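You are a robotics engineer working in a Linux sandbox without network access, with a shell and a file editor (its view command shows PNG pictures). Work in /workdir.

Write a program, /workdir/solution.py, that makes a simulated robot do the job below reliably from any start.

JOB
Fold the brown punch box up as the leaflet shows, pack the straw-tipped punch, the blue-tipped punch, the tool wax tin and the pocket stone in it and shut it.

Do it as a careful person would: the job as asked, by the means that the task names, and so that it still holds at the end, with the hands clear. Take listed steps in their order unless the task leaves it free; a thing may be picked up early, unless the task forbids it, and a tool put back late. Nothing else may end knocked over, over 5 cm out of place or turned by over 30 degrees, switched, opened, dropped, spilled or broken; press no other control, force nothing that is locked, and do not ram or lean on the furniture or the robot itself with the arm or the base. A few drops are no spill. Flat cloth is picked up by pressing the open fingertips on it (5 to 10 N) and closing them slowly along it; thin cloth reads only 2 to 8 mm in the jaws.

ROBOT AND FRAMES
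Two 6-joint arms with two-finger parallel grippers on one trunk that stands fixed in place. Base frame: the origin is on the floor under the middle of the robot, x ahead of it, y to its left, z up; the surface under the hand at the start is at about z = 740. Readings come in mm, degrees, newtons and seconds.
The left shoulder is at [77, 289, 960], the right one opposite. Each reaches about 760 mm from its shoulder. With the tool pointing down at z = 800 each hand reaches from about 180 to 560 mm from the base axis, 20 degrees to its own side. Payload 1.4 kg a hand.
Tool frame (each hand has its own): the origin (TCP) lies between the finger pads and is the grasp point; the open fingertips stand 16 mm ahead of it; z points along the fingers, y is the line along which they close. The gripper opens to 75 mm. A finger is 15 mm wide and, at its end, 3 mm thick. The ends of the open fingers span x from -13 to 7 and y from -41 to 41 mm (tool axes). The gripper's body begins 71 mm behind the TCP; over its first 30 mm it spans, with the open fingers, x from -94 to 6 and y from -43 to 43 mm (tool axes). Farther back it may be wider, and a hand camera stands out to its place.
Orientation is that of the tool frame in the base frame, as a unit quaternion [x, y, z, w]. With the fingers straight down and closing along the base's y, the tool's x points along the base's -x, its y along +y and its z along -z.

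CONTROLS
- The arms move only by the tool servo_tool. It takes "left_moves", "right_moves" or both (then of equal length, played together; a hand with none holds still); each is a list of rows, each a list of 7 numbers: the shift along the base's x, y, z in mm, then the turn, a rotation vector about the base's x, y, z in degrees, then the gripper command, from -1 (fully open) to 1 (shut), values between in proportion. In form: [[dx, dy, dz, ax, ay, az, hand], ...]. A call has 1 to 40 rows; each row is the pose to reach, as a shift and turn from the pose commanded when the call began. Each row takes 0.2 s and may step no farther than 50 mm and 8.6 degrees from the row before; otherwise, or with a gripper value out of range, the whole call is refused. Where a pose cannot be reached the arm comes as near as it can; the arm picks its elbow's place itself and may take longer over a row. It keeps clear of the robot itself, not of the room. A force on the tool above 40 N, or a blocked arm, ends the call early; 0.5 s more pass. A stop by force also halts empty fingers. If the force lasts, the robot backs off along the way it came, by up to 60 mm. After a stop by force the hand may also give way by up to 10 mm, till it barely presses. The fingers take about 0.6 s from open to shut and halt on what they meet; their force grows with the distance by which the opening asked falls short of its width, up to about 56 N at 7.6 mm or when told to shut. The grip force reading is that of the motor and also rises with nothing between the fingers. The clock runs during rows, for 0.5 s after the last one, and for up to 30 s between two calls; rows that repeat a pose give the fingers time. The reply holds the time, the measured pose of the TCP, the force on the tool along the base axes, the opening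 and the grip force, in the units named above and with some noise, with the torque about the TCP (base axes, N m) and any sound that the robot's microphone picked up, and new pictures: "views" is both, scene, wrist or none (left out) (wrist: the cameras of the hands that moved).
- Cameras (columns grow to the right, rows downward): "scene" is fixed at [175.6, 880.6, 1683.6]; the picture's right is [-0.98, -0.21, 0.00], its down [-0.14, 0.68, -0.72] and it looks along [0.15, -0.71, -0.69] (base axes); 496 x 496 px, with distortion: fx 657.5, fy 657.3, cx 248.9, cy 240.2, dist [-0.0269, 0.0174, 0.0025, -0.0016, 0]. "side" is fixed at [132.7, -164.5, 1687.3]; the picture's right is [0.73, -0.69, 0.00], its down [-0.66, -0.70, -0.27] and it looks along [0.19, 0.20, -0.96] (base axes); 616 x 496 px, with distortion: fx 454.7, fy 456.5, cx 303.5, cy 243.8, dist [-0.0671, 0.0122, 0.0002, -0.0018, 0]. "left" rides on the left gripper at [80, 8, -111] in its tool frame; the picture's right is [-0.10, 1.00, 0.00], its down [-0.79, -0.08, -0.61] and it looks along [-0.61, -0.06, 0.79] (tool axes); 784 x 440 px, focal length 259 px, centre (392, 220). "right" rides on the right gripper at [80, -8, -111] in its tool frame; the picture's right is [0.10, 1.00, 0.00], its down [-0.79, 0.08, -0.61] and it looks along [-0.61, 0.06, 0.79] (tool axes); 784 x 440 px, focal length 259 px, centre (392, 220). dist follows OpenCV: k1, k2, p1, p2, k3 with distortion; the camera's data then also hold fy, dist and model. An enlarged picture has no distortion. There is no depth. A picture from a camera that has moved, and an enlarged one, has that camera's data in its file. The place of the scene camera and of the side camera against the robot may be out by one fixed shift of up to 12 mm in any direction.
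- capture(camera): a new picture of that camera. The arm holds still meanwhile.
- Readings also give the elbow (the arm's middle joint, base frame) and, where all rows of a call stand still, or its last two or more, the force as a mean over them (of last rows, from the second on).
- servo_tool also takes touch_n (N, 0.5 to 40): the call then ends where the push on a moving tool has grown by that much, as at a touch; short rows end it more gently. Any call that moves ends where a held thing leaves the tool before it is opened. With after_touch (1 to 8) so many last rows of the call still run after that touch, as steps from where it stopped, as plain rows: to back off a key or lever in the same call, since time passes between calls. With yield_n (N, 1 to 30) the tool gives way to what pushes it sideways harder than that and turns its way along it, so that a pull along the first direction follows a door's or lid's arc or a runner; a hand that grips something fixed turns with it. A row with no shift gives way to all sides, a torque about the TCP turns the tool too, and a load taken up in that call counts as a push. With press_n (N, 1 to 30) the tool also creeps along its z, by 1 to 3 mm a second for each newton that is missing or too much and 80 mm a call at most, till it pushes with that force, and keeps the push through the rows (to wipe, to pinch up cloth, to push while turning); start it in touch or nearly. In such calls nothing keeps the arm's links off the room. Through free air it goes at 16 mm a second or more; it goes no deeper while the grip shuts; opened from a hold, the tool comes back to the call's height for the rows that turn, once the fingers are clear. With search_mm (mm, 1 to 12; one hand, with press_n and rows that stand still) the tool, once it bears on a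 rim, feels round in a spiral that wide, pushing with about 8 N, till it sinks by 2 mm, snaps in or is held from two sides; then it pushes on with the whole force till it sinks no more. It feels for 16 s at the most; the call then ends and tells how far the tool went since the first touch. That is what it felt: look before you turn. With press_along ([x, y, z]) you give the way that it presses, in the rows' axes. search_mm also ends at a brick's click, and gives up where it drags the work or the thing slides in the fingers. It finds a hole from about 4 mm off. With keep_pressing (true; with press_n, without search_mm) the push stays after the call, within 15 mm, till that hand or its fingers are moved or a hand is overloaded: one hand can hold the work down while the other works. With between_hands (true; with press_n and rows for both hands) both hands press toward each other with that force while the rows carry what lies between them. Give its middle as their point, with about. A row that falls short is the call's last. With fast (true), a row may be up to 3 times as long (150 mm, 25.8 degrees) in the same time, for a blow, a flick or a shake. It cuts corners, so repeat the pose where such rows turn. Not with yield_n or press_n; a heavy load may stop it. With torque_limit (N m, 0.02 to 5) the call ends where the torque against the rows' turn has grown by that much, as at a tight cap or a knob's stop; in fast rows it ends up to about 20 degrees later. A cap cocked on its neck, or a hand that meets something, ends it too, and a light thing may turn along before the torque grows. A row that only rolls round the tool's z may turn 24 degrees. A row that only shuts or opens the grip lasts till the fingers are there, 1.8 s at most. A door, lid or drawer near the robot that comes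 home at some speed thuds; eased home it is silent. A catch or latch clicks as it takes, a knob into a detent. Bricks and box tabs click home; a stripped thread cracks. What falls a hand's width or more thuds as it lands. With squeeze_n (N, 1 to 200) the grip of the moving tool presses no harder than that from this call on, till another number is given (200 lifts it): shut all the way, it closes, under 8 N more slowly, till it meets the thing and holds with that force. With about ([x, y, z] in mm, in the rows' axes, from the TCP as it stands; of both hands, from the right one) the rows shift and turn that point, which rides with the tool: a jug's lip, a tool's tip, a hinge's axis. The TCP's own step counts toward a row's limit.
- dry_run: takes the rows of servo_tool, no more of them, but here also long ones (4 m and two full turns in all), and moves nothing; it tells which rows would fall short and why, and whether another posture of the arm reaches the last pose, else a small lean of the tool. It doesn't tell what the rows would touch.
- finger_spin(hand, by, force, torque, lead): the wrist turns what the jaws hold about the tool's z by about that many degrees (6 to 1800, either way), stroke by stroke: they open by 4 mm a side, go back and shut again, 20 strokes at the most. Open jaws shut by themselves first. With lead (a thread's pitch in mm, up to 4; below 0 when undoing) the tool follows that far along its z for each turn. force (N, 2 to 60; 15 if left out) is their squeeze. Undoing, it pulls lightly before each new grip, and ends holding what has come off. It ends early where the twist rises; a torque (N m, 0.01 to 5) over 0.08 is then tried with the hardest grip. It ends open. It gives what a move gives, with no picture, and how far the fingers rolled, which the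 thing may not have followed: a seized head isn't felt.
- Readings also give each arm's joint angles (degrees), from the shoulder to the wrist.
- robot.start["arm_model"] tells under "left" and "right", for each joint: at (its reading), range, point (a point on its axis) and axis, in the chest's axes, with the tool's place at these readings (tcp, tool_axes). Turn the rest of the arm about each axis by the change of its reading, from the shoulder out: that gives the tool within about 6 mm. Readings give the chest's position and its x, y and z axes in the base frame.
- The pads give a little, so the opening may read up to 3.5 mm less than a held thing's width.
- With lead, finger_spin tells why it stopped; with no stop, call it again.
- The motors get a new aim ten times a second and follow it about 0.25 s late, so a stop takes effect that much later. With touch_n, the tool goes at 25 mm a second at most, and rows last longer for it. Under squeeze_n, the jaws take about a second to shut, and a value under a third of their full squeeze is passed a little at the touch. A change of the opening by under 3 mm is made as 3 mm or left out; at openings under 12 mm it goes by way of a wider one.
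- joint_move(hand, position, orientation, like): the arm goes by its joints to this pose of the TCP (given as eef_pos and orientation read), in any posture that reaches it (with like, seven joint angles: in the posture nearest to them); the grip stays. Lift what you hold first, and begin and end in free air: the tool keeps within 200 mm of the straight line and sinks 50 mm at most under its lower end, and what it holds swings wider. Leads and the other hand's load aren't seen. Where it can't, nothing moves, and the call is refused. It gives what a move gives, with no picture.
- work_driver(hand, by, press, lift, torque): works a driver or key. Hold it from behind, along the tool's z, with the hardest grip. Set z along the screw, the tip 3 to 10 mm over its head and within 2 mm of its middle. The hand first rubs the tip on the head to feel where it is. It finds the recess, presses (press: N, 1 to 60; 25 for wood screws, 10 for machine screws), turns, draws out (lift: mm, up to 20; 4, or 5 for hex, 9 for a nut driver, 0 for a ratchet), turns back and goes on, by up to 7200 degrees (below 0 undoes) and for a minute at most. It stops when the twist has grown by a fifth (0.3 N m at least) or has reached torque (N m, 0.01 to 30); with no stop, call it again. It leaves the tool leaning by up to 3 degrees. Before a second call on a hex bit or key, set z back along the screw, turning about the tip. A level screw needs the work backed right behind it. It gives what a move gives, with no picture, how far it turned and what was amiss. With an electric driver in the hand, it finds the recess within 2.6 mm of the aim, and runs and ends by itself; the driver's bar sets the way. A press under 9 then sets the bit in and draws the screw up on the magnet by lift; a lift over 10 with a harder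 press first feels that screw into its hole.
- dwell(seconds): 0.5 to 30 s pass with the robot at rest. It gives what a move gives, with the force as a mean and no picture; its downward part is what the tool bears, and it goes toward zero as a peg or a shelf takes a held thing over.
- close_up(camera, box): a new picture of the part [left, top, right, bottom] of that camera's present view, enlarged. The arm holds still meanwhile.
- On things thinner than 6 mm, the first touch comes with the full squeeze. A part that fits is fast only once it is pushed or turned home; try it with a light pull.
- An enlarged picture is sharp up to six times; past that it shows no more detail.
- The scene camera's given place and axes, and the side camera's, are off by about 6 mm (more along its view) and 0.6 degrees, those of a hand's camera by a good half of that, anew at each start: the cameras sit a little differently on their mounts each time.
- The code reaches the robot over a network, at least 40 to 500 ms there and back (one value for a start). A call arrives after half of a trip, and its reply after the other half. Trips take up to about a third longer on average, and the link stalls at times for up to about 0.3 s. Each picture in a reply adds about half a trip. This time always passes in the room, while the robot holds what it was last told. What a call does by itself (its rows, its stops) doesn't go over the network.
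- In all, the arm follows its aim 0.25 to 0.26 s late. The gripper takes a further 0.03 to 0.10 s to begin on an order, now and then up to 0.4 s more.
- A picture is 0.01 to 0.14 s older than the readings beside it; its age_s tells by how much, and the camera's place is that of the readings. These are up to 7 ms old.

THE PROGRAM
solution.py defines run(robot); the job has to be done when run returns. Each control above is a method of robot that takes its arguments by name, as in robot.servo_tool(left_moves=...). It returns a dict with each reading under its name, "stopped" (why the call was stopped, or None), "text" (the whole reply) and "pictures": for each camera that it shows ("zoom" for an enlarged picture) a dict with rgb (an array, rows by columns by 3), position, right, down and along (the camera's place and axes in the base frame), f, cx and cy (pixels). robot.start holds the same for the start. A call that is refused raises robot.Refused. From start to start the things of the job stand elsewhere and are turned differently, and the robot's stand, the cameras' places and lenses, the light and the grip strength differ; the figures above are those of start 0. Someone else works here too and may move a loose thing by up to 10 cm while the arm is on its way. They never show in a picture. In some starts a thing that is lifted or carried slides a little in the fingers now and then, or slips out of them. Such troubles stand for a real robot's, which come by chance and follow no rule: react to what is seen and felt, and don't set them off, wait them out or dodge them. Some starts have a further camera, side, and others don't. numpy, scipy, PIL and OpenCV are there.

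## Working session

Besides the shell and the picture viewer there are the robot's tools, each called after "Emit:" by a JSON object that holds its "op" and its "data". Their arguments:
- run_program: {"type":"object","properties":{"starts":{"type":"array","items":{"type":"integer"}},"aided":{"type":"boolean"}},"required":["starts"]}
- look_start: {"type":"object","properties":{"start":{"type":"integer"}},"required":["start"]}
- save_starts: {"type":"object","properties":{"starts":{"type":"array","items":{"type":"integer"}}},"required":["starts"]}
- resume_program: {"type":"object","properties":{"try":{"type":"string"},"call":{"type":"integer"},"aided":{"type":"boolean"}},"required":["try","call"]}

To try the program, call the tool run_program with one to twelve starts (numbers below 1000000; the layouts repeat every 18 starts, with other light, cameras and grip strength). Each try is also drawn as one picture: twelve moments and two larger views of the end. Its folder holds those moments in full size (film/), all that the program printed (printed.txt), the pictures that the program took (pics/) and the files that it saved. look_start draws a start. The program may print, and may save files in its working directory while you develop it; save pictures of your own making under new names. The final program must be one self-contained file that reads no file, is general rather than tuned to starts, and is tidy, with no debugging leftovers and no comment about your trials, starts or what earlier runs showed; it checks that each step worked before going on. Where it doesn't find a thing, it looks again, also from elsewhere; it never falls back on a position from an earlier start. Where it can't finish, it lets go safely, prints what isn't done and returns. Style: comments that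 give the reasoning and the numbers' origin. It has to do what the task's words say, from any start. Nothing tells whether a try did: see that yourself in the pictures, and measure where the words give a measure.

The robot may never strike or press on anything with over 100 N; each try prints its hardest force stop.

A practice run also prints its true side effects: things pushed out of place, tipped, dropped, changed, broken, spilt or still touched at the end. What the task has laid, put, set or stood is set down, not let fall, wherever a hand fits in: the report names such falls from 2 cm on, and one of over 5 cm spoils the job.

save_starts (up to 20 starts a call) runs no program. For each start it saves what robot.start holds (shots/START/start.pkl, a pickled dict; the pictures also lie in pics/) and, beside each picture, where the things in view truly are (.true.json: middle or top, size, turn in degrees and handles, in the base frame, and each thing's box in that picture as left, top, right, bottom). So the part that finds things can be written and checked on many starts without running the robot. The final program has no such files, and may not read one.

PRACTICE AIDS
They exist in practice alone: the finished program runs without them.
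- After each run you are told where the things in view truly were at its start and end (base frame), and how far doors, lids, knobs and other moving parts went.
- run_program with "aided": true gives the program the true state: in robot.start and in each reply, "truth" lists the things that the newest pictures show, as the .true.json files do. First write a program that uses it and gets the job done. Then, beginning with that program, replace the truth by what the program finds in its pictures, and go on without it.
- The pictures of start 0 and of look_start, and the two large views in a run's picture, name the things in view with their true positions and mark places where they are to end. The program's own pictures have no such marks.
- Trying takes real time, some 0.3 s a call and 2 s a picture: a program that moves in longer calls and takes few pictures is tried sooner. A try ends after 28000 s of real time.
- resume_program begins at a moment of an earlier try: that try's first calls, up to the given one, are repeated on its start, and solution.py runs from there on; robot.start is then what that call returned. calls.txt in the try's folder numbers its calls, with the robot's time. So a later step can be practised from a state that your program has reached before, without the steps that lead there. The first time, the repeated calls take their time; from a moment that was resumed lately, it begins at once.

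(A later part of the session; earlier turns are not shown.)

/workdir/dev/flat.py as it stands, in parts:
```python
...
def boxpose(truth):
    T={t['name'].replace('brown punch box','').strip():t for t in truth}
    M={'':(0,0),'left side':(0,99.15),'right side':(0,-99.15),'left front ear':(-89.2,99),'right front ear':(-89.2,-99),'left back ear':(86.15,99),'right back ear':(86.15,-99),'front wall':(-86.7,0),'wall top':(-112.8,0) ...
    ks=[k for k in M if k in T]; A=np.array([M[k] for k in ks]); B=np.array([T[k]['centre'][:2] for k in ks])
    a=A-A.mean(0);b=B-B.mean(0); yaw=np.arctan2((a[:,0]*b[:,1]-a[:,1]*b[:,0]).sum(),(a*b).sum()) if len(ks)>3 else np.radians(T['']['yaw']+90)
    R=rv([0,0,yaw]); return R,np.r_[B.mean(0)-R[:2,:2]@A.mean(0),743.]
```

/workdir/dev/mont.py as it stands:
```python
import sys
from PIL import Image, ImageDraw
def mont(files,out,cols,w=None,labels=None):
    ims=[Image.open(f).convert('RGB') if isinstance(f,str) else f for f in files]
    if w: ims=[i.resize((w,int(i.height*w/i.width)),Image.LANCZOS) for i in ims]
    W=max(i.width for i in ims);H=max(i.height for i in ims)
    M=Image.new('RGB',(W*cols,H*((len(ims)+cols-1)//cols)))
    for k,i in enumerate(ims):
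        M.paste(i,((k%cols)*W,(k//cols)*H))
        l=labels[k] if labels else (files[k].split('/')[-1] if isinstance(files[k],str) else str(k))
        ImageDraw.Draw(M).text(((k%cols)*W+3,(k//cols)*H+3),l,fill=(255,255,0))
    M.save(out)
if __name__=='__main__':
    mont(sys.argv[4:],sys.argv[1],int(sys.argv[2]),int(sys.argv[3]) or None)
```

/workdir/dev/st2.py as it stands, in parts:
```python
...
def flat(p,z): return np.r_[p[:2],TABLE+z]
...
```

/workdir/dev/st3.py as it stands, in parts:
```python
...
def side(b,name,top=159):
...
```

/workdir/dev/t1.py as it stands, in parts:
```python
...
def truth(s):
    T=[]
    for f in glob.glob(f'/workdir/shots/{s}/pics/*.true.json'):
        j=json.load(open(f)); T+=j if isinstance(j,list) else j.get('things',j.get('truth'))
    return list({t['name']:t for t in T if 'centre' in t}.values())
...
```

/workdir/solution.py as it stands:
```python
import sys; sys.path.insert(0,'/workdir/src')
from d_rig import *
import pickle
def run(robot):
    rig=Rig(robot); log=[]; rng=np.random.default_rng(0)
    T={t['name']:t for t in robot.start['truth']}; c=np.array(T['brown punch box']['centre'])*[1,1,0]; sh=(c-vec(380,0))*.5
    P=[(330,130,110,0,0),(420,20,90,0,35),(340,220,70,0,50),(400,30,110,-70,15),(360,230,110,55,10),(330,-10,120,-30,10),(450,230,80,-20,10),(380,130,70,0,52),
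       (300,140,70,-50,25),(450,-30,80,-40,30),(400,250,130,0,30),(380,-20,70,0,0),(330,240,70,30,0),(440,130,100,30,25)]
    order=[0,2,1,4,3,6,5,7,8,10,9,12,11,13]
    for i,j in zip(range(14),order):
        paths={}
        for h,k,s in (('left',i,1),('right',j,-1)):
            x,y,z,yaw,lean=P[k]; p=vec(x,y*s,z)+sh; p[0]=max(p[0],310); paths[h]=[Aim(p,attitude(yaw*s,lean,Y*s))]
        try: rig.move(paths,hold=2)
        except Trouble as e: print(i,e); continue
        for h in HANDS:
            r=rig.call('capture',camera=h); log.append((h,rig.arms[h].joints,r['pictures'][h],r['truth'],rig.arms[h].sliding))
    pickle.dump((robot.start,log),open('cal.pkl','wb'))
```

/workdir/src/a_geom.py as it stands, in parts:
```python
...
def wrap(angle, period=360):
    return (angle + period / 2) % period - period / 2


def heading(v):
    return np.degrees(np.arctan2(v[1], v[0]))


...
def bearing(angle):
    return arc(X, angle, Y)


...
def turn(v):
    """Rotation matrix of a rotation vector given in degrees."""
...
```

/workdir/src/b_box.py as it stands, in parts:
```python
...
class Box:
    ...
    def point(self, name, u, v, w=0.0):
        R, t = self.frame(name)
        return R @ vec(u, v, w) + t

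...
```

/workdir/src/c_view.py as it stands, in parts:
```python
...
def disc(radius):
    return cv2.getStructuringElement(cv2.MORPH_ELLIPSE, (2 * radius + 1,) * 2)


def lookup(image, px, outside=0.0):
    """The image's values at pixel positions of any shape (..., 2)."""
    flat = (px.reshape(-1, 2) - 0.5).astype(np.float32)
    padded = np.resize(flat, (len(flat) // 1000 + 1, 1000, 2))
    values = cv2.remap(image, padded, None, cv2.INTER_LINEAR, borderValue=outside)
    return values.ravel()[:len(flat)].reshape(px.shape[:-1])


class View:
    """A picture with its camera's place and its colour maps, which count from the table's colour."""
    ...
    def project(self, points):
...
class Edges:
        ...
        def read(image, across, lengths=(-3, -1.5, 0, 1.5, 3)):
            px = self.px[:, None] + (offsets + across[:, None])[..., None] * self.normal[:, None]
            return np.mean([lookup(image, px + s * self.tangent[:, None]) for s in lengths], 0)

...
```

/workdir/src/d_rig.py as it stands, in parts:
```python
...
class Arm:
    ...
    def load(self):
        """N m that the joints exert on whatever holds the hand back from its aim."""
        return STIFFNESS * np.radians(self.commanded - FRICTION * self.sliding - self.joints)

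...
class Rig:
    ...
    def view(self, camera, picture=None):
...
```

View /workdir/dev/m1.png

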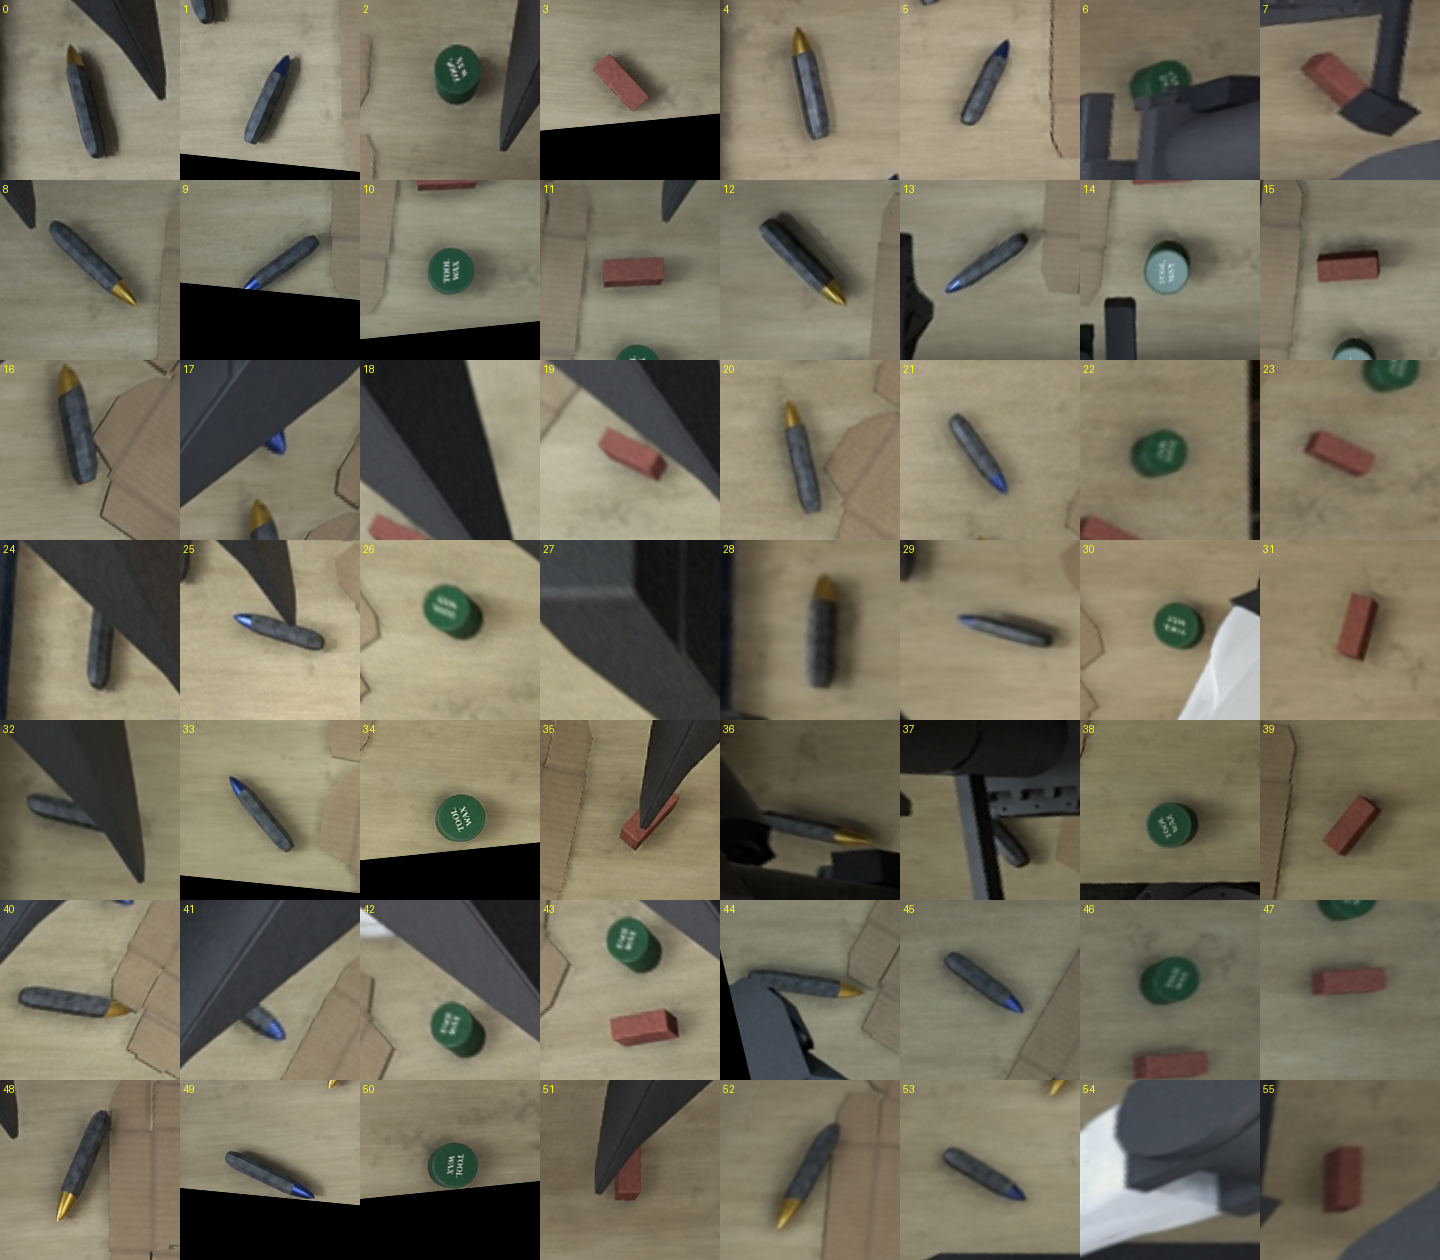

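```bash
cd /workdir; export OMP_NUM_THREADS=1; cat > src/f_things.py <<'E'
from e_cal import *
# ----------------------------------------------------------------------------------------------
# The things to pack, in the order of the job. Each is found by a colour of its own (the whole
# thing, or a punch's 25 mm tip) and checked against its outline, with table or card around it.
# ----------------------------------------------------------------------------------------------
class Thing:
    def __init__(self, name, size, colour, berth, tipped=False):
        self.name, self.colour, self.tipped = name, colour, tipped
        self.length, self.width, self.height = size
        self.berth = berth
        self.centre, self.yaw = None, 0.0
        self.packed = False

    @property
    def round(self):
        return self.length == self.width

    def outline(self, margin=0.0, count=24):
        """Points around the thing at half its height, about its middle; a punch points along x."""
        ring = np.array([bearing(a) for a in np.arange(count) * 360 / count])
        if not self.round:
            ring /= abs(ring).max(1, keepdims=True)
        return ring * vec(self.length / 2 + margin, self.width / 2 + margin)

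    def footprint(self, margin=0.0):
        return self.centre + self.outline(margin) @ turn(UP * self.yaw).T

    def pattern(self):
        """(colour, points where it should show) for each part of the thing and its surroundings."""
        inside = np.vstack([self.outline(-3), self.outline(-3) * 0.6])
        if not self.tipped:
            return [(self.colour, inside), ("wood", self.outline(12))]
        tip = np.array([(self.length / 2 - back, y, 0) for back in (8, 12, 16) for y in (-1.5, 1.5)])
        return [(self.colour, tip), ("steel", inside[inside[:, 0] < self.length / 2 - 30]), ("wood", self.outline(12))]


def things_to_pack():
    """Sizes as measured in the pictures. The berths (u, v) leave room for a finger at each side."""
    return [Thing("straw-tipped punch", (116, 19, 19), "straw", (38, 0), tipped=True),
            Thing("blue-tipped punch", (95, 17, 17), "blue", (14, 0), tipped=True),
            Thing("tool wax tin", (45, 45, 18), "green", (-23, 38)),
            Thing("pocket stone", (60, 22, 16), "red", (-28, -24))]


def colour_map(view, colour):
    red, warm = view.red, view.warm
    mask = {
        "straw": lambda: (warm > 0.33) & (warm > 2.2 * red) & (view.shade > -1.2),
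        "blue": lambda: warm < -0.85,
        "green": lambda: (red < -0.25) & (red - warm < 0.12),
        "red": lambda: (red > 0.3) & (warm < 2 * red),
        "steel": lambda: warm < -0.2,
        "wood": lambda: (abs(warm - 0.08) < 0.28) & (abs(red - 0.05) < 0.15),
    }[colour]().astype(np.uint8)
    # The white lettering on the tin counts as the tin.
    return cv2.morphologyEx(mask, cv2.MORPH_CLOSE, disc(4 if colour == "green" else 1)).astype(np.float32)


def spot_thing(view, thing, floor=0.0):
    """The thing's best place in a view: (score from 0 to 1, centre, yaw)."""
    height = floor + thing.height / 2
    plane = np.dstack([*np.meshgrid(np.arange(130, 790, 2.0), np.arange(-560, 520, 2.0)), np.full((540, 330), height)])
    pattern = [(colour_map(view, colour), points) for colour, points in thing.pattern()]
    patches = (lookup(pattern[0][0], view.project(plane)) > 0.5).astype(np.uint8)
    _, _, stats, middles = cv2.connectedComponentsWithStats(patches)
    area = 200 if thing.tipped else thing.length * thing.width
    anchor = pattern[0][1].mean(0)

    def rate(centres, yaw):
        R = turn(UP * yaw)
        return np.prod([lookup(image, view.project(centres[:, None] + points @ R.T)).mean(1) for image, points in pattern], 0)

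    best = (0.0, None, 0.0)
    for size, middle in zip(stats[1:, 4] * 4, middles[1:]):
        if 0.2 * area < size < 4 * area:
            here = plane[0, 0] + vec(*middle * 2)
            shifts = np.array([(x, y, 0) for x in range(-6, 7, 3) for y in range(-6, 7, 3)])
            for yaw in (0,) if thing.round else range(0, 360, 5):
                centres = here - turn(UP * yaw) @ anchor + shifts
                scores = rate(centres, yaw)
                if scores.max() > best[0]:
                    best = (scores.max(), centres[scores.argmax()], yaw)
    if best[0] < 0.3:
        return best

    # The silhouette's middle and long axis give the exact place.
    score, centre, yaw = best
    solid = np.max([image for image, _ in pattern[:-1]], 0)
    grid = np.array([(x, y, 0.0) for x in np.arange(-thing.length / 2 - 8, thing.length / 2 + 8.1)
                     for y in np.arange(-thing.width / 2 - 8, thing.width / 2 + 8.1)])
    for _ in range(2):
        R = turn(UP * yaw)
        points = grid[lookup(solid, view.project(centre + grid @ R.T)) > 0.5]
        middle = points.mean(0)
        axis = np.linalg.eigh(np.cov(points[:, :2].T))[1][:, 1]
        if thing.tipped:
            middle[0] = np.percentile(points[:, 0], [0.5, 99.7]).mean()
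        centre, yaw = centre + R @ middle, yaw + (0 if thing.round else wrap(heading(axis), 180))
    return score, centre, yaw


E
cat > dev/t8.py <<'E'
from t1 import *
from f_things import *
for s in range(18):
    S=pickle.load(open(f'shots/{s}/start.pkl','rb')); T={t['name']:t for t in truth(s)}; V={c:View(p) for c,p in S['pictures'].items()}; o=f'{s:2d}'; t0=time.time()
    for th in things_to_pack():
        o+=' |'
        for c in ('scene','side','left','right'):
            sc,p,y=spot_thing(V[c],th); t=T.get(th.name)
            if sc<.3 or t is None: o+=f' {sc*100:2.0f}      '; continue
            e=np.linalg.norm((p-t['centre'])[:2]); o+=f' {sc*100:2.0f}:{e:2.0f}{"!" if e>45 else ","}{0 if th.round else abs(wrap(y-t["yaw"],180)):<2.0f}'
    print(o)
print(time.time()-t0)
E
python3 dev/t8.py
```

```text
 0 | 93: 7,1   0       78:15,0  78:42,4  | 16       51:225!53 93:10,1  77:37,4  | 45:15,0   0       96:10,0  100:18,0  | 69:20,4  46:251!25 100:14,8  92:12,4 
 1 |  0       57: 4,3  42:23,2  100:19,1  |  0       76: 3,1  53:150!67 88:21,2  | 100: 4,0  100: 0,0  48:61!0  100: 6,0  | 100: 5,2  100: 1,1  93:55!3  66:16,3 
 2 | 92:13,1  69: 8,2  71:23,1  74:14,3  | 59:12,0   0       47:412!88  0       | 100:16,0   0        0       100: 2,0  | 99:17,2  97: 8,1  68:29,24 37:215!75
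 3 | 89: 9,2  29       95: 6,2  88:11,1  | 40:257!51 47:406!66 55:11,2  62: 9,3  |  0       100: 3,0  100:21,0  100: 1,0  | 100: 5,1   0       100:23,3  100: 3,1 
 4 |  0        0       75:30,5  43:706!23 |  0       74: 6,2  88:26,1   0       | 98:14,0  57: 6,0  90:51!0  100:10,0  | 100:14,2  15       88:59!1  100: 8,1 
 5 | 87:12,0  73: 8,0  100:30,1  31:86!16 | 71:12,1  43:287!16 58:330!65 71:29,1  | 99:11,0  100: 5,0  32:65!0   0       | 99:11,2  89: 5,0   0       95: 5,2 
 6 | 83:20,0  62: 9,3  23       89:21,5  | 78:17,1  49:477!1  29       56:21,3  |  0       99: 6,0  97:11,0  78:10,0  | 93:22,1  90: 7,0  100:10,2  100: 7,1 
 7 | 72:10,3  86: 5,0  37:843!28  0       |  0       37:358!18  0        0       | 100: 9,0  100: 5,0  91:23,0  100:19,0  | 99: 9,2  99: 4,0   0       34:438!53
 8 | 71:31,4  69:10,1  22        0       |  0        0       41:252!17  0       | 99:22,0  100:10,0  92: 1,0  100:19,0  | 93:21,1  93:10,0  100: 4,0  100:18,3 
 9 | 66:20,2  75: 3,1  24       81:31,3  |  0       29       93:11,1  62:16,6  | 100:15,0  98: 3,0  100:15,0  100:13,0  | 100:15,0  63:315!68 99:24,2  59:21,15
10 | 81:17,3   0       97:11,5  79:18,1  |  0       44: 5,0  74:23,4  40:329!39 | 100:11,0  40:11,0  98:30,0  100:10,0  | 100:12,1  49:239!70 99:33,6  96:11,1 
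11 | 31:14,3  61:64!76 67:25,1   0       | 32:362!45  0       60:25,1   0       | 100: 9,0  100: 3,0  74:74!0  43: 5,0  | 100:10,2  95: 4,1  49:72!76  0      
12 | 78:15,9  71: 9,0  82:21,0   0       | 81: 8,1  46:246!2  38:37,8   0       | 100:10,0  99:11,0  79:75!0  99:39,0  | 99: 9,1  89:10,1  98:66!3  100:40,5 
13 | 88: 6,0  61:16,3  95:22,3  94:11,7  | 29       32:247!26 87:22,2  89:11,1  | 92: 6,0  71: 8,0  93:35,0  100:11,0  | 98: 7,2  39:298!61 100:40,2  100:15,2 
14 | 94:16,3  93: 7,1  97: 4,1  100:47!4  | 33:236!23 50:215!14 63:10,5  99:85!12 | 100:14,0  100: 7,0  87:11,0  100:34,0  | 100:17,1  72:250!22 100: 7,4  100:37,1 
15 |  0        0       86:17,4  100:17,0  | 41: 7,4  31:359!41 80:13,3  98:17,1  | 100: 4,0  84:17,0   0       82:16,0  | 100: 7,4  47:20,5  100:38,4  100:16,4 
16 | 91: 6,1  77:27,19 91:11,6  90: 8,5  | 30:166!30 76:20,6  77: 6,6  81:13,4  |  0       100: 8,0  61:44,0  75: 5,0  | 99:12,4   0       100:42,2  51: 8,13
17 | 68:13,2  50:17,10  0       95:26,3  |  0       62:282!40 53:16,5  72:26,3  | 100:11,0  100: 3,0  79:20,0  57: 9,0  | 94:13,1  50:310!4  100:27,3  100:12,4 
0.9525473117828369
```

```bash
cd /workdir; export OMP_NUM_THREADS=1; cat > dev/t9.py <<'E'
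from t1 import *
from f_things import *
np.set_printoptions(precision=2)
D={};F=[];ims=[]
for s in range(18):
    S=pickle.load(open(f'shots/{s}/start.pkl','rb')); T={t['name']:t for t in truth(s)}; V={c:View(p) for c,p in S['pictures'].items()}
    for th in things_to_pack():
        for c,v in V.items():
            sc,p,y=spot_thing(v,th); t=T.get(th.name)
            if sc<.45 or t is None: continue
            e=np.linalg.norm((p-t['centre'])[:2]); 
            for col,pts in th.pattern()[:-1]:
                px=v.project(p+pts@turn(UP*y).T); val=[np.median(lookup(m,px)) for m in(v.red,v.warm,v.shade)]
                D.setdefault((col,e>100 or abs(wrap(y-t['yaw'],180))>40 and not th.round),[]).append(val)
            if e>100:
                x,yy=v.project(p).astype(int); ims.append(Image.fromarray(np.pad(v.rgb,((50,50),(50,50),(0,0)))[yy:yy+100,x:x+100]).resize((150,150)))
for k,v in sorted(D.items()): print(k,len(v),*np.percentile(v,[0,10,50,90,100],axis=0).T)
mont(ims,'dev/m1.png',8)
E
python3 dev/t9.py
```

```text
('blue', np.False_) 29 [-0.41 -0.39 -0.33 -0.25 -0.04] [-1.2  -1.15 -1.04 -0.8  -0.2 ] [-1.62 -1.19 -0.77 -0.38 -0.02]
('blue', np.True_) 9 [-0.41 -0.4  -0.38 -0.36 -0.32] [-0.89 -0.88 -0.87 -0.83 -0.75] [-1.53 -1.43 -1.04 -0.82 -0.74]
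('green', False) 61 [-0.72 -0.67 -0.54 -0.45 -0.33] [-0.59 -0.56 -0.44 -0.39 -0.37] [-1.15 -1.03 -0.86 -0.64 -0.47]
('red', np.False_) 57 [0.34 0.39 0.41 0.43 0.45] [0.25 0.3  0.33 0.36 0.38] [-0.84 -0.66 -0.54 -0.41 -0.36]
('red', np.True_) 6 [0.28 0.3  0.35 0.38 0.38] [0.17 0.2  0.26 0.31 0.32] [-2.17 -2.01 -1.8  -1.02 -0.46]
('steel', np.False_) 79 [-0.15 -0.13 -0.11 -0.09 -0.06] [-0.44 -0.39 -0.34 -0.28 -0.25] [-1.31 -0.87 -0.62 -0.43  0.28]
('steel', np.True_) 10 [-0.36 -0.36 -0.34 -0.1  -0.06] [-0.83 -0.83 -0.79 -0.35 -0.26] [-0.96 -0.94 -0.74 -0.37  0.03]
('straw', np.False_) 50 [-0.12  0.07  0.12  0.15  0.18] [-0.37  0.37  0.61  0.76  0.9 ] [-1.01 -0.82 -0.55 -0.11  0.07]
('straw', True) 1 [0.1 0.1 0.1 0.1 0.1] [0.34 0.34 0.34 0.34 0.34] [-0.91 -0.91 -0.91 -0.91 -0.91]
```

View /workdir/dev/m1.png

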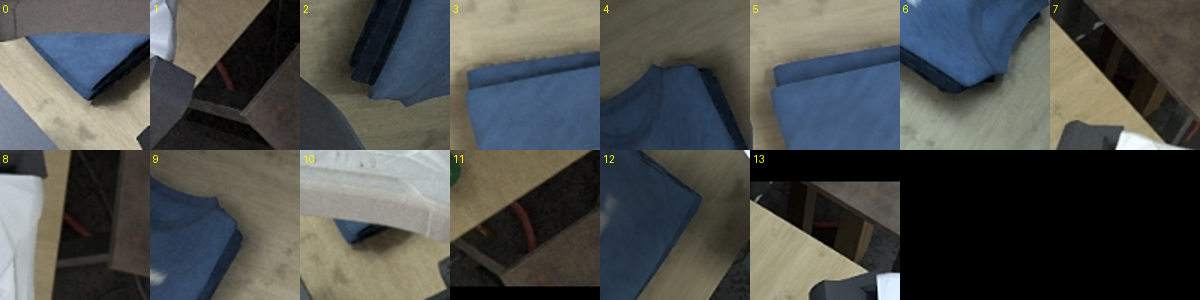

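```bash
cd /workdir; export OMP_NUM_THREADS=1; python3 - <<'E'
s=open('src/f_things.py').read()
s=s.replace('warm < -0.85,','warm < -0.62,').replace('(red > 0.3) & (warm < 2 * red)','(red > 0.24) & (warm < 1.4 * red) & (view.shade > -1.5)').replace('"steel": lambda: warm < -0.2,','"steel": lambda: (warm < -0.17) & (warm > -0.62),')
s=s.replace('(abs(red - 0.05) < 0.15),','(abs(red - 0.05) < 0.15) & (view.shade > -1.3),').replace('(warm > 0.33) & (warm > 2.2 * red)','(warm > 0.3) & (warm > 2.2 * red)')
open('src/f_things.py','w').write(s)
E
python3 dev/t8.py
```

```text
 0 | 94: 6,0   0       80:14,1  74:42,3  | 84: 9,0  76:13,1  94: 9,2  94:37,4  | 45:15,0   0       96:10,0  100:18,0  | 70:20,6  50: 5,7  100:14,8  95:12,3 
 1 |  0       58: 4,2  41:23,2  100:20,1  | 13       85: 3,1   0       100:21,2  | 100: 4,0  100: 0,0  48:61!0  100: 6,0  | 100: 5,2  100: 1,0  95:55!3  68:16,1 
 2 | 98:13,0  74: 7,2  71:24,1  79:15,2  | 84:13,1   0        0       44:256!2  | 100:16,0   0        0       100: 2,0  | 100:17,3  100: 8,0  72:30,31 23      
 3 | 98:10,2  29       96: 6,2  91:11,1  |  0       26       60:12,1  94: 9,3  |  0       100: 3,0  100:21,0  100: 1,0  | 100: 5,2   0       100:23,3  100: 4,1 
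 4 |  0        0       75:30,5  39:737!4  | 77:32,5  84: 6,1  92:26,2  37:343!13 | 98:14,0  57: 6,0  90:51!0  100:10,0  | 100:14,2   0       87:58!1  100: 8,1 
 5 | 87:12,0  78: 8,1  100:30,1  34:94!11 | 82:12,1  73: 9,0  43:50!65 75:28,1  | 99:11,0  100: 5,0  32:65!0   0       | 99:11,2  98: 5,0   0       98: 5,3 
 6 | 90:19,1  63: 6,1  19       97:21,4  | 87:17,1  75: 6,0   0       57:21,3  |  0       99: 6,0  97:11,0  78:10,0  | 99:22,2  98: 7,0  100:10,3  100: 7,2 
 7 | 77:10,3  88: 5,0  47:816!76 15       | 46:188!81 52:13,7  81: 7,1   0       | 100: 9,0  100: 5,0  91:23,0  100:19,0  | 100: 8,0  100: 4,0   0        6      
 8 | 77:32,5  74: 9,1  22       16       | 75:30,4  73: 9,1  26       39:461!66 | 99:22,0  100:10,0  92: 1,0  100:19,0  | 100:23,1  99:10,0  100: 4,1  100:19,2 
 9 | 50:23,7  81: 4,0  21       85:30,3  |  0        0       95:11,1  81:16,6  | 100:15,0  98: 3,0  100:15,0  100:13,0  | 100:15,0  12       100:24,2  63:21,14
10 | 69:19,7   0       98:11,5  83:18,1  |  0       78: 5,0  81:24,4  13       | 100:11,0  40:11,0  98:30,0  100:10,0  | 100:11,1   0       98:33,5  96:11,2 
11 | 42:14,3  60: 7,10 81:25,1   0       |  0        0       91:25,1   0       | 100: 9,0  100: 3,0  74:74!0  43: 5,0  | 100:10,2  99: 4,1  52:72!77  0      
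12 | 79:15,8  75: 9,0  86:21,1   0       | 92: 8,1  74:13,0  50:31,3   0       | 100:10,0  99:11,0  79:75!0  99:39,0  | 100: 9,2  98:10,0  100:66!4  100:40,4 
13 | 95: 5,0  68:15,3  96:22,3  97:11,7  |  0        0       93:22,2  91:11,2  | 92: 6,0  71: 8,0  93:35,0  100:11,0  | 100: 7,2  41:21,1  100:40,4  100:15,2 
14 | 97:16,3  96: 5,4  97: 4,1  100:47!4  |  0        0       76: 7,3  100:85!12 | 100:14,0  100: 7,0  87:11,0  100:34,0  | 100:16,1  25       100: 7,4  100:37,1 
15 |  0        0       89:16,4  100:17,0  | 78: 7,4  69:15,1  93:12,3  100:16,1  | 100: 4,0  84:17,0   0       82:16,0  | 100: 6,4  52:20,6  100:38,5  100:16,4 
16 | 93: 6,0  78:27,19 93:11,6  95: 8,5  | 86: 8,0  79:18,5  78: 6,6  79:13,4  |  0       100: 8,0  61:44,0  75: 5,0  | 100:12,4   0       100:42,3  54: 8,13
17 | 73:11,2  49:15,10  0       98:25,3  | 55:23,3  23       73:15,5  78:26,3  | 100:11,0  100: 3,0  79:20,0  57: 9,0  | 99:14,1   0       100:26,4  100:12,3 
0.8677928447723389
```

```bash
cd /workdir; export OMP_NUM_THREADS=1; cat > dev/t10.py <<'E'
from t1 import *
from f_things import *
import flat
ims=[]
for s in range(18):
    S=pickle.load(open(f'shots/{s}/start.pkl','rb')); T=truth(s); V=[View(p) for c,p in S['pictures'].items()]
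    k=3.; g=np.dstack([*np.meshgrid(np.arange(780,100,-k),np.arange(500,-540,-k),indexing='ij')]); P=np.dstack([g,0*g[...,0]])
    im=np.zeros(P.shape,np.uint8); w=np.zeros(P.shape[:2])
    for v in V[::-1]:
        px=v.project(P); a=np.dstack([lookup(np.ascontiguousarray(v.rgb[...,i]),px) for i in range(3)]); ww=lookup(colour_map(v,'wood'),px)+.1*(a.sum(2)>0); im[ww>=w]=a[ww>=w]; w=np.maximum(w,ww)
    px=lambda p:np.int32(np.stack([(500-p[...,1])/k,(780-p[...,0])/k],-1))
    for t in T:
        if 'box' in t['name']: continue
        c=np.array(t['centre']); q=np.array([(1,1,0),(1,-1,0),(-1,-1,0),(-1,1,0)])*t['size']/2@turn(UP*t['yaw']).T+c; cv2.polylines(im,[px(q)],True,(255,0,255))
    R,t=flat.boxpose(T); b=Box(t,heading(R[:,0]))
    for n in NAMES: cv2.polylines(im,[px(np.array([b.point(n,*p) for p in PANELS[n][3]]))],True,(0,255,255))
    for x in(200,400,600): cv2.line(im,px(vec(x,500)),px(vec(x,-540)),(255,255,255))
    for y in(-300,0,300): cv2.line(im,px(vec(100,y)),px(vec(780,y)),(255,255,255))
    ims.append(Image.fromarray(im))
mont(ims,'dev/m1.png',4)
E
python3 dev/t10.py
```

```text
(no output)
```

View /workdir/dev/m1.png

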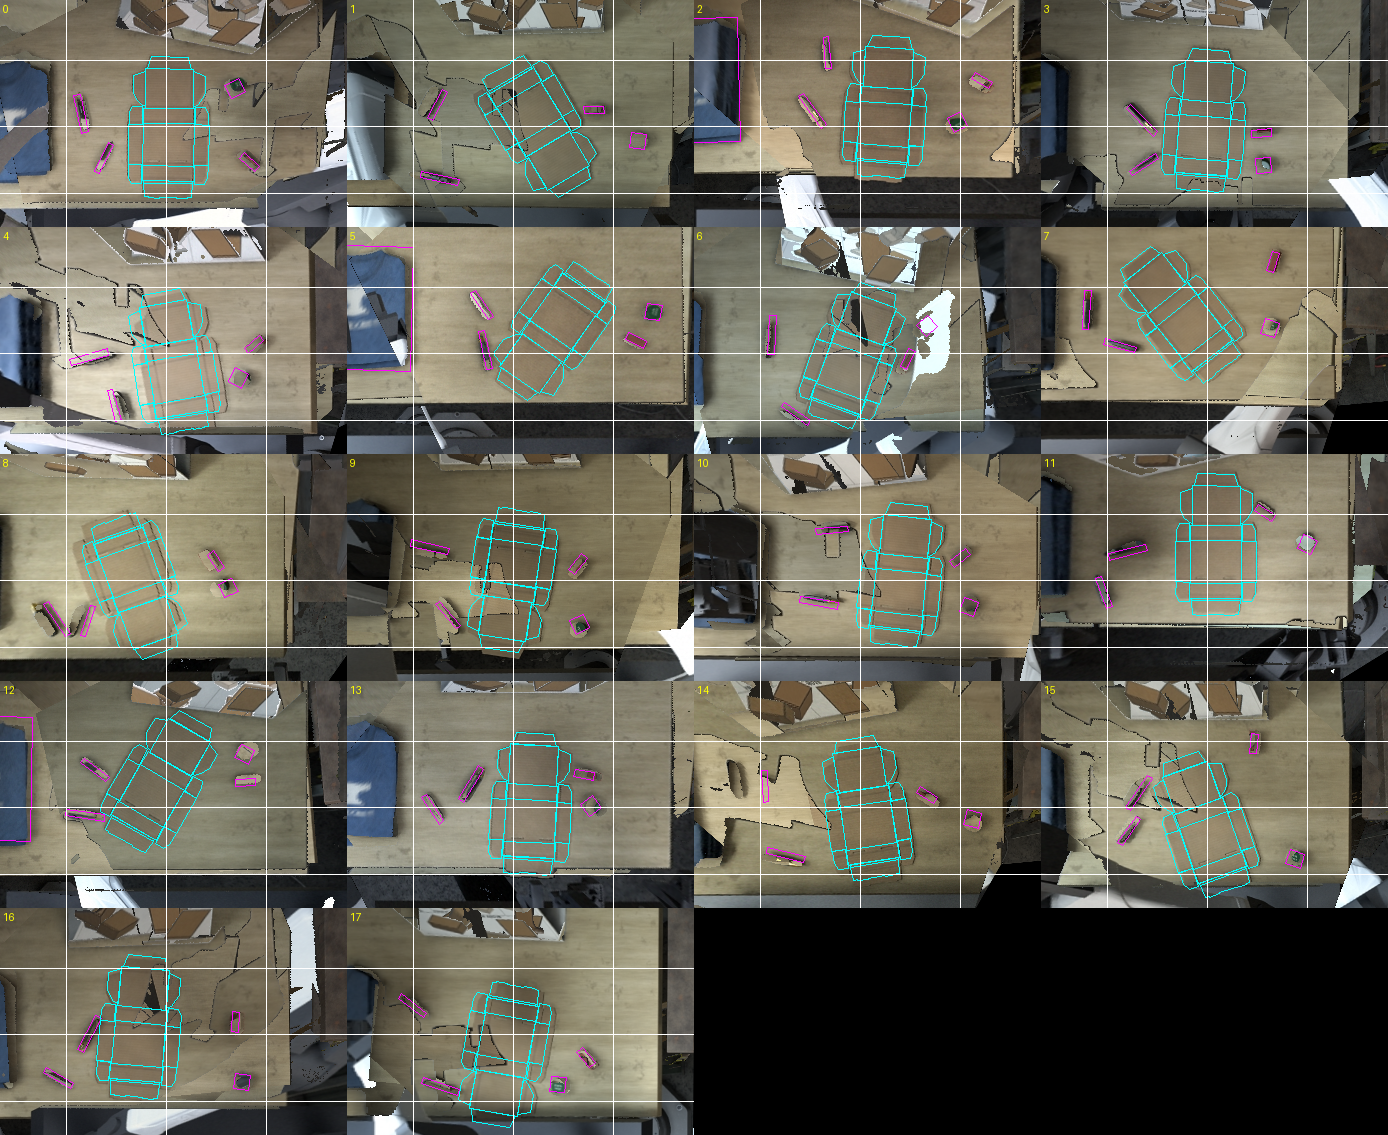

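```bash
cd /workdir; for i in 017 020 024 027 030 033 036 038 040 042 044 046 047 048 049 050 051 052 053 054 058; do f=$(ls runs/${i}_start13/solution.py); echo "== $i: $(grep -v import $f | grep -v 'def run' | tr '\n' ';' | sed 's/  */ /g' | cut -c1-420)"; done
```

```text
== 017: Z=np.zeros(3); UP=np.array([0,0,1.]);def side(b,h,N,pad,M=6.5,lean=0):; g='left' if h=='right' else 'right'; s=1 if h=='left' else -1; out=np.array([0,s,0.]); H=out*76.5; RL=Rx(30*s)@DOWN; b.path(**{h:[(out*160+UP*100,DOWN,-1 if pad else 1,Z)]}); b.path(**{g:[(-out*40+UP*100,RL,1,Z),(-out*40+UP*15,),(-out*40+UP*2,),(None,None,None,-UP*24)]}); def pose(p,a):; R=Rx(s*(lean*a-(4 if pad else 0)))@DOWN; return (p-R@np.arr
== 020: Z=np.zeros(3); UP=np.array([0,0,1.]); V=np.array([0,1.,0]); U=np.array([1.,0,0]); b=Bot(robot,CAL[13]); b.off['left'][2]=4.5; b.off['left'][1]=4; def look(t,h='left',cam='left'):; r=b.call('capture',camera=cam); print(b.n,t,b.tip(h)[0],b.force(h),end=' '); b.truth(r); return ang(r,'left side'); b.path(right=[([0,-40,100],Rx(30)@DOWN,1),([0,-40,15],),([0,-40,2],),(None,None,None,-28*UP)],left=[([0,100,100],DOWN,1),([0
== 024:  b=Bot(robot); carry(b,'right','tool wax tin',P3(510,-330)); carry(b,'right','pocket stone',P3(530,-240),0); carry(b,'left','blue-tipped punch',P3(530,290),0); carry(b,'left','straw-tipped punch',P3(530,235),0); drag(b,[355,0],0); b.mark('P1'); side(b,'right side'); side(b,'left side'); b.look(); b.mark('sides'); for n in ('right front ear','right back ear','left front ear','left back ear'): ear(b,n); b.look(); b.mar
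== 027:  b=Bot(robot); B=b.box; b.over('left',P3(330,260,150),att(0)); turnbox(b,'right','right side',[385,-50],90); b.look(); b.mark('P2'); b.go('right',(flat(B.at('',-120,0),130),att(0))); pin(b,'right',B.at('',-85,0),-Y,25,12); ear(b,'right back ear'); ear(b,'left back ear'); b.look(); unpin(b,'right'); pin(b,'left',B.at('',100,0),Y,25,12); ear(b,'right front ear'); ear(b,'left front ear'); b.look(); unpin(b,'left'); b.ma
== 030:  b=Bot(robot); B=b.box; front1(b); b.mark('scooped'); front2(b); b.mark('front');
== 033:  b=Bot(robot); B=b.box; side(b,'right side'); side(b,'left side'); b.mark('sides'); b.over('left',P3(330,260,150),att(0)); turnbox(b,'right','right side',[385,-50],90); b.mark('P2'); ears(b); b.mark('ears'); pin(b,'left',B.at('',0,0),Y,30,16); pry(b,'right','front wall',93,2.8,top=42,N=7,curl=.04,da=6); scoop(b,'right','front wall',91,2.6); b.mark('scooped'); front2(b); b.mark('front');
== 036:  b=Bot(robot); B=b.box; for k in range(3):; pry(b,'right','front wall',93,2.8,top=42,N=11,curl=.04,da=6); if B.a['front wall']*2+B.a['wall top']>10: break; scoop(b,'right','front wall',91,2.6); b.mark('scooped'); front2(b); b.mark('front');
== 038:  b=Bot(robot); B=b.box; front2(b); b.mark('front');
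== 040:  b=Bot(robot); B=b.box; front2(b); b.mark('front');
== 042:  b=Bot(robot); B=b.box; print(B); for g in (1,1,1,.2,.2,.2):; r=b.call('servo_tool',right_moves=[[0,0,0,0,0,0,g]]*2,squeeze_n=200); b.cap('right',f"g {g} o {r['right_opening']}"); print(r['text']); for t in b.r.capture(camera='right')['truth']:; if 'box' in t['name']: print(json.dumps(t));
== 044:  b=Bot(robot); B=b.box; h='right'; for g in HS: b.qc[g]=b.qd[g]=b.q(g); b.F[g]=Z; b.grip[h]=0; def grip(o,n=3,**k):; b.call('servo_tool',right_moves=[[0,0,0,0,0,0,1-2*o/75]]*n,**k); b.grip[h]=o; b.cap(h,f"ask {o} o {b.last['right_opening']} gf {b.last['right_gripper_force']} z {b.tip(h)[0][2]-740:.1f} F {b.force(h)} {B.a['front wall']:.1f}"); b.go(h,(None,None,None,-14*UP),hold=3); b.cap(h,'down'); for o in (4,7,10,1
== 046:  b=Bot(robot); B=b.box; b.n=271; b.over('left',P3(385,260,120),att(0)); holdfront(b); back(b); b.mark('back'); slide(b,np.array([370,0]),120); b.mark('slid');
== 047:  b=Bot(robot); B=b.box; b.n=271; b.over('left',P3(385,260,120),att(0)); holdfront(b); back(b); b.mark('back'); slide(b,np.array([370,0]),120); b.mark('slid'); wing(b,'left lid wing'); wing(b,'right lid wing'); b.look(); b.mark('wings');
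== 048:  b=Bot(robot); B=b.box; b.n=271; b.over('left',P3(385,260,120),att(0)); holdfront(b); def ear2(name,top,F):; side=HINGE[name][0]; out=B.hinge(side)[1]; su,sv=HINGE[name][2][0],np.sign(HINGE[name][1][1]); H=B.at('',HINGE[name][1][0],sv*76.5); d=B.frame('')[0][:,0]*su; far=out[0]>0; h='left'; sg=np.sign(np.cross(d,-out)[2]); j=J1(h,H); phi0=j+wrap(az(d)+sg*90-j,180)-sg*90; lv=(out*.53+d*.85) if far else (out+d)*.707; d
== 049:  b=Bot(robot); B=b.box; back(b); b.mark('back'); slide(b,np.array([385,0]),120); b.mark('slid'); wing(b,'left lid wing'); wing(b,'right lid wing'); b.look(); b.mark('wings');
== 050:  b=Bot(robot); B=b.box; slide(b,np.array([430,-65]),110); b.mark('slid'); wing(b,'left lid wing'); wing(b,'right lid wing'); b.look(); b.mark('wings');
== 051:  b=Bot(robot); B=b.box; slide(b,np.array([455,-105]),100); b.mark('slid'); wing(b,'left lid wing'); b.look(); b.go('left',(b.aim('left')[0]+40*UP,)); slide(b,np.array([420,-60]),114); wing(b,'right lid wing'); b.look(); b.mark('wings');
== 052:  b=Bot(robot); B=b.box; slide(b,np.array([455,-105]),100); wing(b,'left lid wing'); b.go('left',(b.aim('left')[0]+40*UP,)); slide(b,np.array([420,-60]),114); wing(b,'right lid wing'); b.over('left',P3(400,260,200),att(0),z=200); slide(b,np.array([400,-125]),105); letgo(b); b.mark('wings'); flap(b); b.mark('flap'); b.go('right',(P3(400,-220,200),att(0))); holdfront(b); slide(b,np.array([385,-50]),90); letgo(b); b.over
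== 053:  b=Bot(robot); B=b.box; pack(b); b.look(); b.mark('packed'); shut1(b); b.mark('over');
== 054:  b=Bot(robot); B=b.box; shut2(b); b.mark('tucked'); shut3(b);
== 058:  b=Bot(robot); B=b.box; b.settle('right'); shut2(b); b.mark('tucked'); shut3(b);
```

```bash
cd /workdir; cat runs/048_start13/solution.py | tail -22; tail -12 runs/044_start13/solution.py;  tail -12 runs/045_start13/solution.py; cut -c1-230 runs/045_start13/printed.txt | head -30; cut -c1-250 runs/040_start13/printed.txt | head -30
```

```text
import sys; sys.path.insert(0,'/workdir/dev')
from st4 import *
def run(robot):
    b=Bot(robot); B=b.box; b.n=271
    b.over('left',P3(385,260,120),att(0))
    holdfront(b)
    def ear2(name,top,F):
        side=HINGE[name][0]; out=B.hinge(side)[1]
        su,sv=HINGE[name][2][0],np.sign(HINGE[name][1][1]); H=B.at('',HINGE[name][1][0],sv*76.5); d=B.frame('')[0][:,0]*su; far=out[0]>0
        h='left'; sg=np.sign(np.cross(d,-out)[2]); j=J1(h,H); phi0=j+wrap(az(d)+sg*90-j,180)-sg*90
        lv=(out*.53+d*.85) if far else (out+d)*.707
        def W(a,w=4,z=0,f=0):
            e=d*np.cos(np.radians(a))-out*np.sin(np.radians(a)); n=-d*np.sin(np.radians(a))-out*np.cos(np.radians(a))
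            return (flat(H+e*37-n*w,np.interp(a,[30,70],[14,27])+z),att(np.clip(phi0+sg*a,j-98,j+98),20,Y),0,f*n)
        a=B.a[name]; p,R=W(a,16,50)[:2]
        b.over(h,p,R,0,z=90); b.go(h,W(a,16),step=15)
        b.go(h,*[W(x,f=F) for x in np.linspace(a,top,10)],step=8); b.call('dwell',seconds=2); b.cap(h,'over'); b.show('',[h])
        b.go(h,*[W(x,8) for x in np.linspace(top,80,6)],W(80,8,60),step=10); b.cap(h,'rest')
    ear2('right back ear',157,2); ear2('left back ear',157,2); b.mark('ears')
    back(b); b.mark('back')
import sys; sys.path.insert(0,'/workdir/dev')
from st3 import *
def run(robot):
    b=Bot(robot); B=b.box; h='right'
    for g in HS: b.qc[g]=b.qd[g]=b.q(g); b.F[g]=Z
    b.grip[h]=0
    def grip(o,n=3,**k):
        b.call('servo_tool',right_moves=[[0,0,0,0,0,0,1-2*o/75]]*n,**k); b.grip[h]=o; b.cap(h,f"ask {o} o {b.last['right_opening']} gf {b.last['right_gripper_force']} z {b.tip(h)[0][2]-740:.1f} F {b.force(h)} {B.a['front wall']:.1f}")
    b.go(h,(None,None,None,-14*UP),hold=3); b.cap(h,'down')
    for o in (4,7,10,13,9,13,17,30): grip(o)
    b.go(h,(None,None,None,Z)); b.go(h,(b.aim(h)[0]+60*UP,)); b.cap(h,'free')
    b.mark('front')
import sys; sys.path.insert(0,'/workdir/dev')
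from st3 import *
def run(robot):
    b=Bot(robot); B=b.box; h='right'
    b.go(h,(B.at('',-59,0,70),None,0)); b.go(h,(B.at('',-58,0,50),),step=8)
    for F in (3,6,10,15,20,26):
        b.go(h,(None,None,None,-F*UP),hold=3,step=8); b.cap(h,f'top{F}'); b.show('',[h])
    b.go(h,(None,None,None,Z),(B.at('',-59,0,100),)); b.cap(h,'free')
    b.go(h,(B.at('',-10,0,70),att(0,0)));b.cap(h,'view')
    b.call('close_up',camera='right',box=[250,100,450,212])
    b.mark('front')
  T 261 top3 box [385. -38.] yaw 90 tilt 0 ls=89 rs=89 lfe=90 rfe=90 lbe=78 rbe=80 fw=90 wt=78 iw=101
261  r [385.6 -92.6  63.7] lag [ -0.6  -3.4 -12.2] F [1.7 0.4 0.9] o 0.0
  T 263 top6 box [385. -38.] yaw 90 tilt 0 ls=89 rs=89 lfe=90 rfe=90 lbe=78 rbe=80 fw=90 wt=78 iw=101
263  r [386.  -94.   57.3] lag [-1.  -2.  -5.8] F [ 0.6 -0.7  0. ] o 0.0
  T 265 top10 box [385. -38.] yaw 90 tilt 0 ls=89 rs=89 lfe=90 rfe=90 lbe=78 rbe=80 fw=89 wt=80 iw=99
265  r [384.2 -95.7  48.6] lag [ 0.8 -0.3  2.9] F [-0.5 -0.7  1.2] o 0.0
  !! 266 servo_tool ['heard: click, click']
  T 267 top15 box [385. -38.] yaw 90 tilt 0 ls=89 rs=89 lfe=90 rfe=90 lbe=78 rbe=80 fw=89 wt=81 iw=98
267  r [384.5 -96.2  47.9] lag [0.5 0.2 3.6] F [0.5 0.4 7. ] o 0.0
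  T 269 top20 box [385. -38.] yaw 90 tilt 0 ls=89 rs=89 lfe=90 rfe=90 lbe=78 rbe=80 fw=89 wt=81 iw=98
269  r [384.6 -96.7  47.2] lag [0.4 0.7 4.3] F [1.1 2.6 8.9] o 0.0
  T 271 top26 box [385. -38.] yaw 90 tilt 0 ls=89 rs=89 lfe=90 rfe=90 lbe=78 rbe=80 fw=89 wt=84 iw=95
271  r [385.  -96.5  45. ] lag [0.  0.5 6.5] F [ 0.   0.4 15.6] o 0.0
  T 273 free box [385. -38.] yaw 90 tilt 0 ls=89 rs=89 lfe=90 rfe=90 lbe=78 rbe=80 fw=89 wt=84 iw=95
  T 275 view box [385. -38.] yaw 90 tilt 0 ls=89 rs=89 lfe=90 rfe=90 lbe=78 rbe=80 fw=89 wt=84 iw=95
MARK front call 277
  T 215 up box [386. -50.] yaw 90 tilt 0 ls=89 rs=84 lfe=90 rfe=90 lbe=79 rbe=81 fw=90 wt=6 iw=5
  T 217 level box [386. -50.] yaw 90 tilt 0 ls=89 rs=87 lfe=91 rfe=95 lbe=79 rbe=81 fw=91 wt=72 iw=12
217  r [383.2 -98.   43.3] lag [ 2.8 -1.3 -1.8] F [-1.9 -2.   3.5] o 42.6
  T 218  box [386. -50.] yaw 90 tilt 0 ls=89 rs=87 lfe=91 rfe=95 lbe=79 rbe=81 fw=91 wt=72 iw=12
  T 220 down (32, 12, 39, 7) box [386. -50.] yaw 90 tilt 0 ls=90 rs=90 lfe=90 rfe=93 lbe=79 rbe=81 fw=90 wt=95 iw=11
220  r [384.9 -94.6  33.3] lag [ 1.1 -1.8  2.8] F [-1.7 -2.8  4.5] o 39.4
  T 222 down (28, 4, 36, 9) box [386. -50.] yaw 90 tilt 0 ls=90 rs=90 lfe=90 rfe=90 lbe=79 rbe=81 fw=90 wt=98 iw=28
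222  r [385.4 -96.4  26.2] lag [ 0.6 -1.1  3. ] F [-0.5 -2.3  7.7] o 33.6
  T 224 down (24, 0, 36, 9) box [386. -50.] yaw 90 tilt 0 ls=90 rs=90 lfe=90 rfe=90 lbe=79 rbe=81 fw=90 wt=98 iw=37
224  r [386.4 -96.   19.7] lag [-0.4 -1.5  4.3] F [-0.3 -2.9  5.2] o 34.6
  T 226 unpinned box [386. -49.] yaw 90 tilt 0 ls=90 rs=90 lfe=90 rfe=90 lbe=78 rbe=81 fw=90 wt=98 iw=38
time_s: 422.6
left_eef_pos: [382.3, -4.4, 825.9]
left_orientation: [0.028, 0.947, -0.319, 0.018]
left_wrist_force: [0.5, -1.2, -0.9]
left_mean force: [0.96, -0.77, -0.45]
left_torque: [0.02, -0.03, 0.02]
left_opening: 0.0
left_gripper_force: 39.2
left_joint angles: [29.5, 37.5, 0.0, 99.9, 21.3, 58.8, 32.1]
left_elbow: [216.9, 211.0, 1169.0]
right_eef_pos: [388.4, -87.9, 776.1]
right_orientation: [0.018, 1.0, 0.021, -0.014]
right_wrist_force: [1.5, -2.5, 5.0]
right_mean force: [0.34, -1.77, 4.49]
right_torque: [0.35, 0.06, -0.02]
right_opening: 17.6
right_gripper_force: 39.1
right_joint angles: [28.3, 46.4, 0.0, 87.8, 46.1, 87.0, 30.4]
right_elbow: [245.9, -199.9, 1141.9]
```

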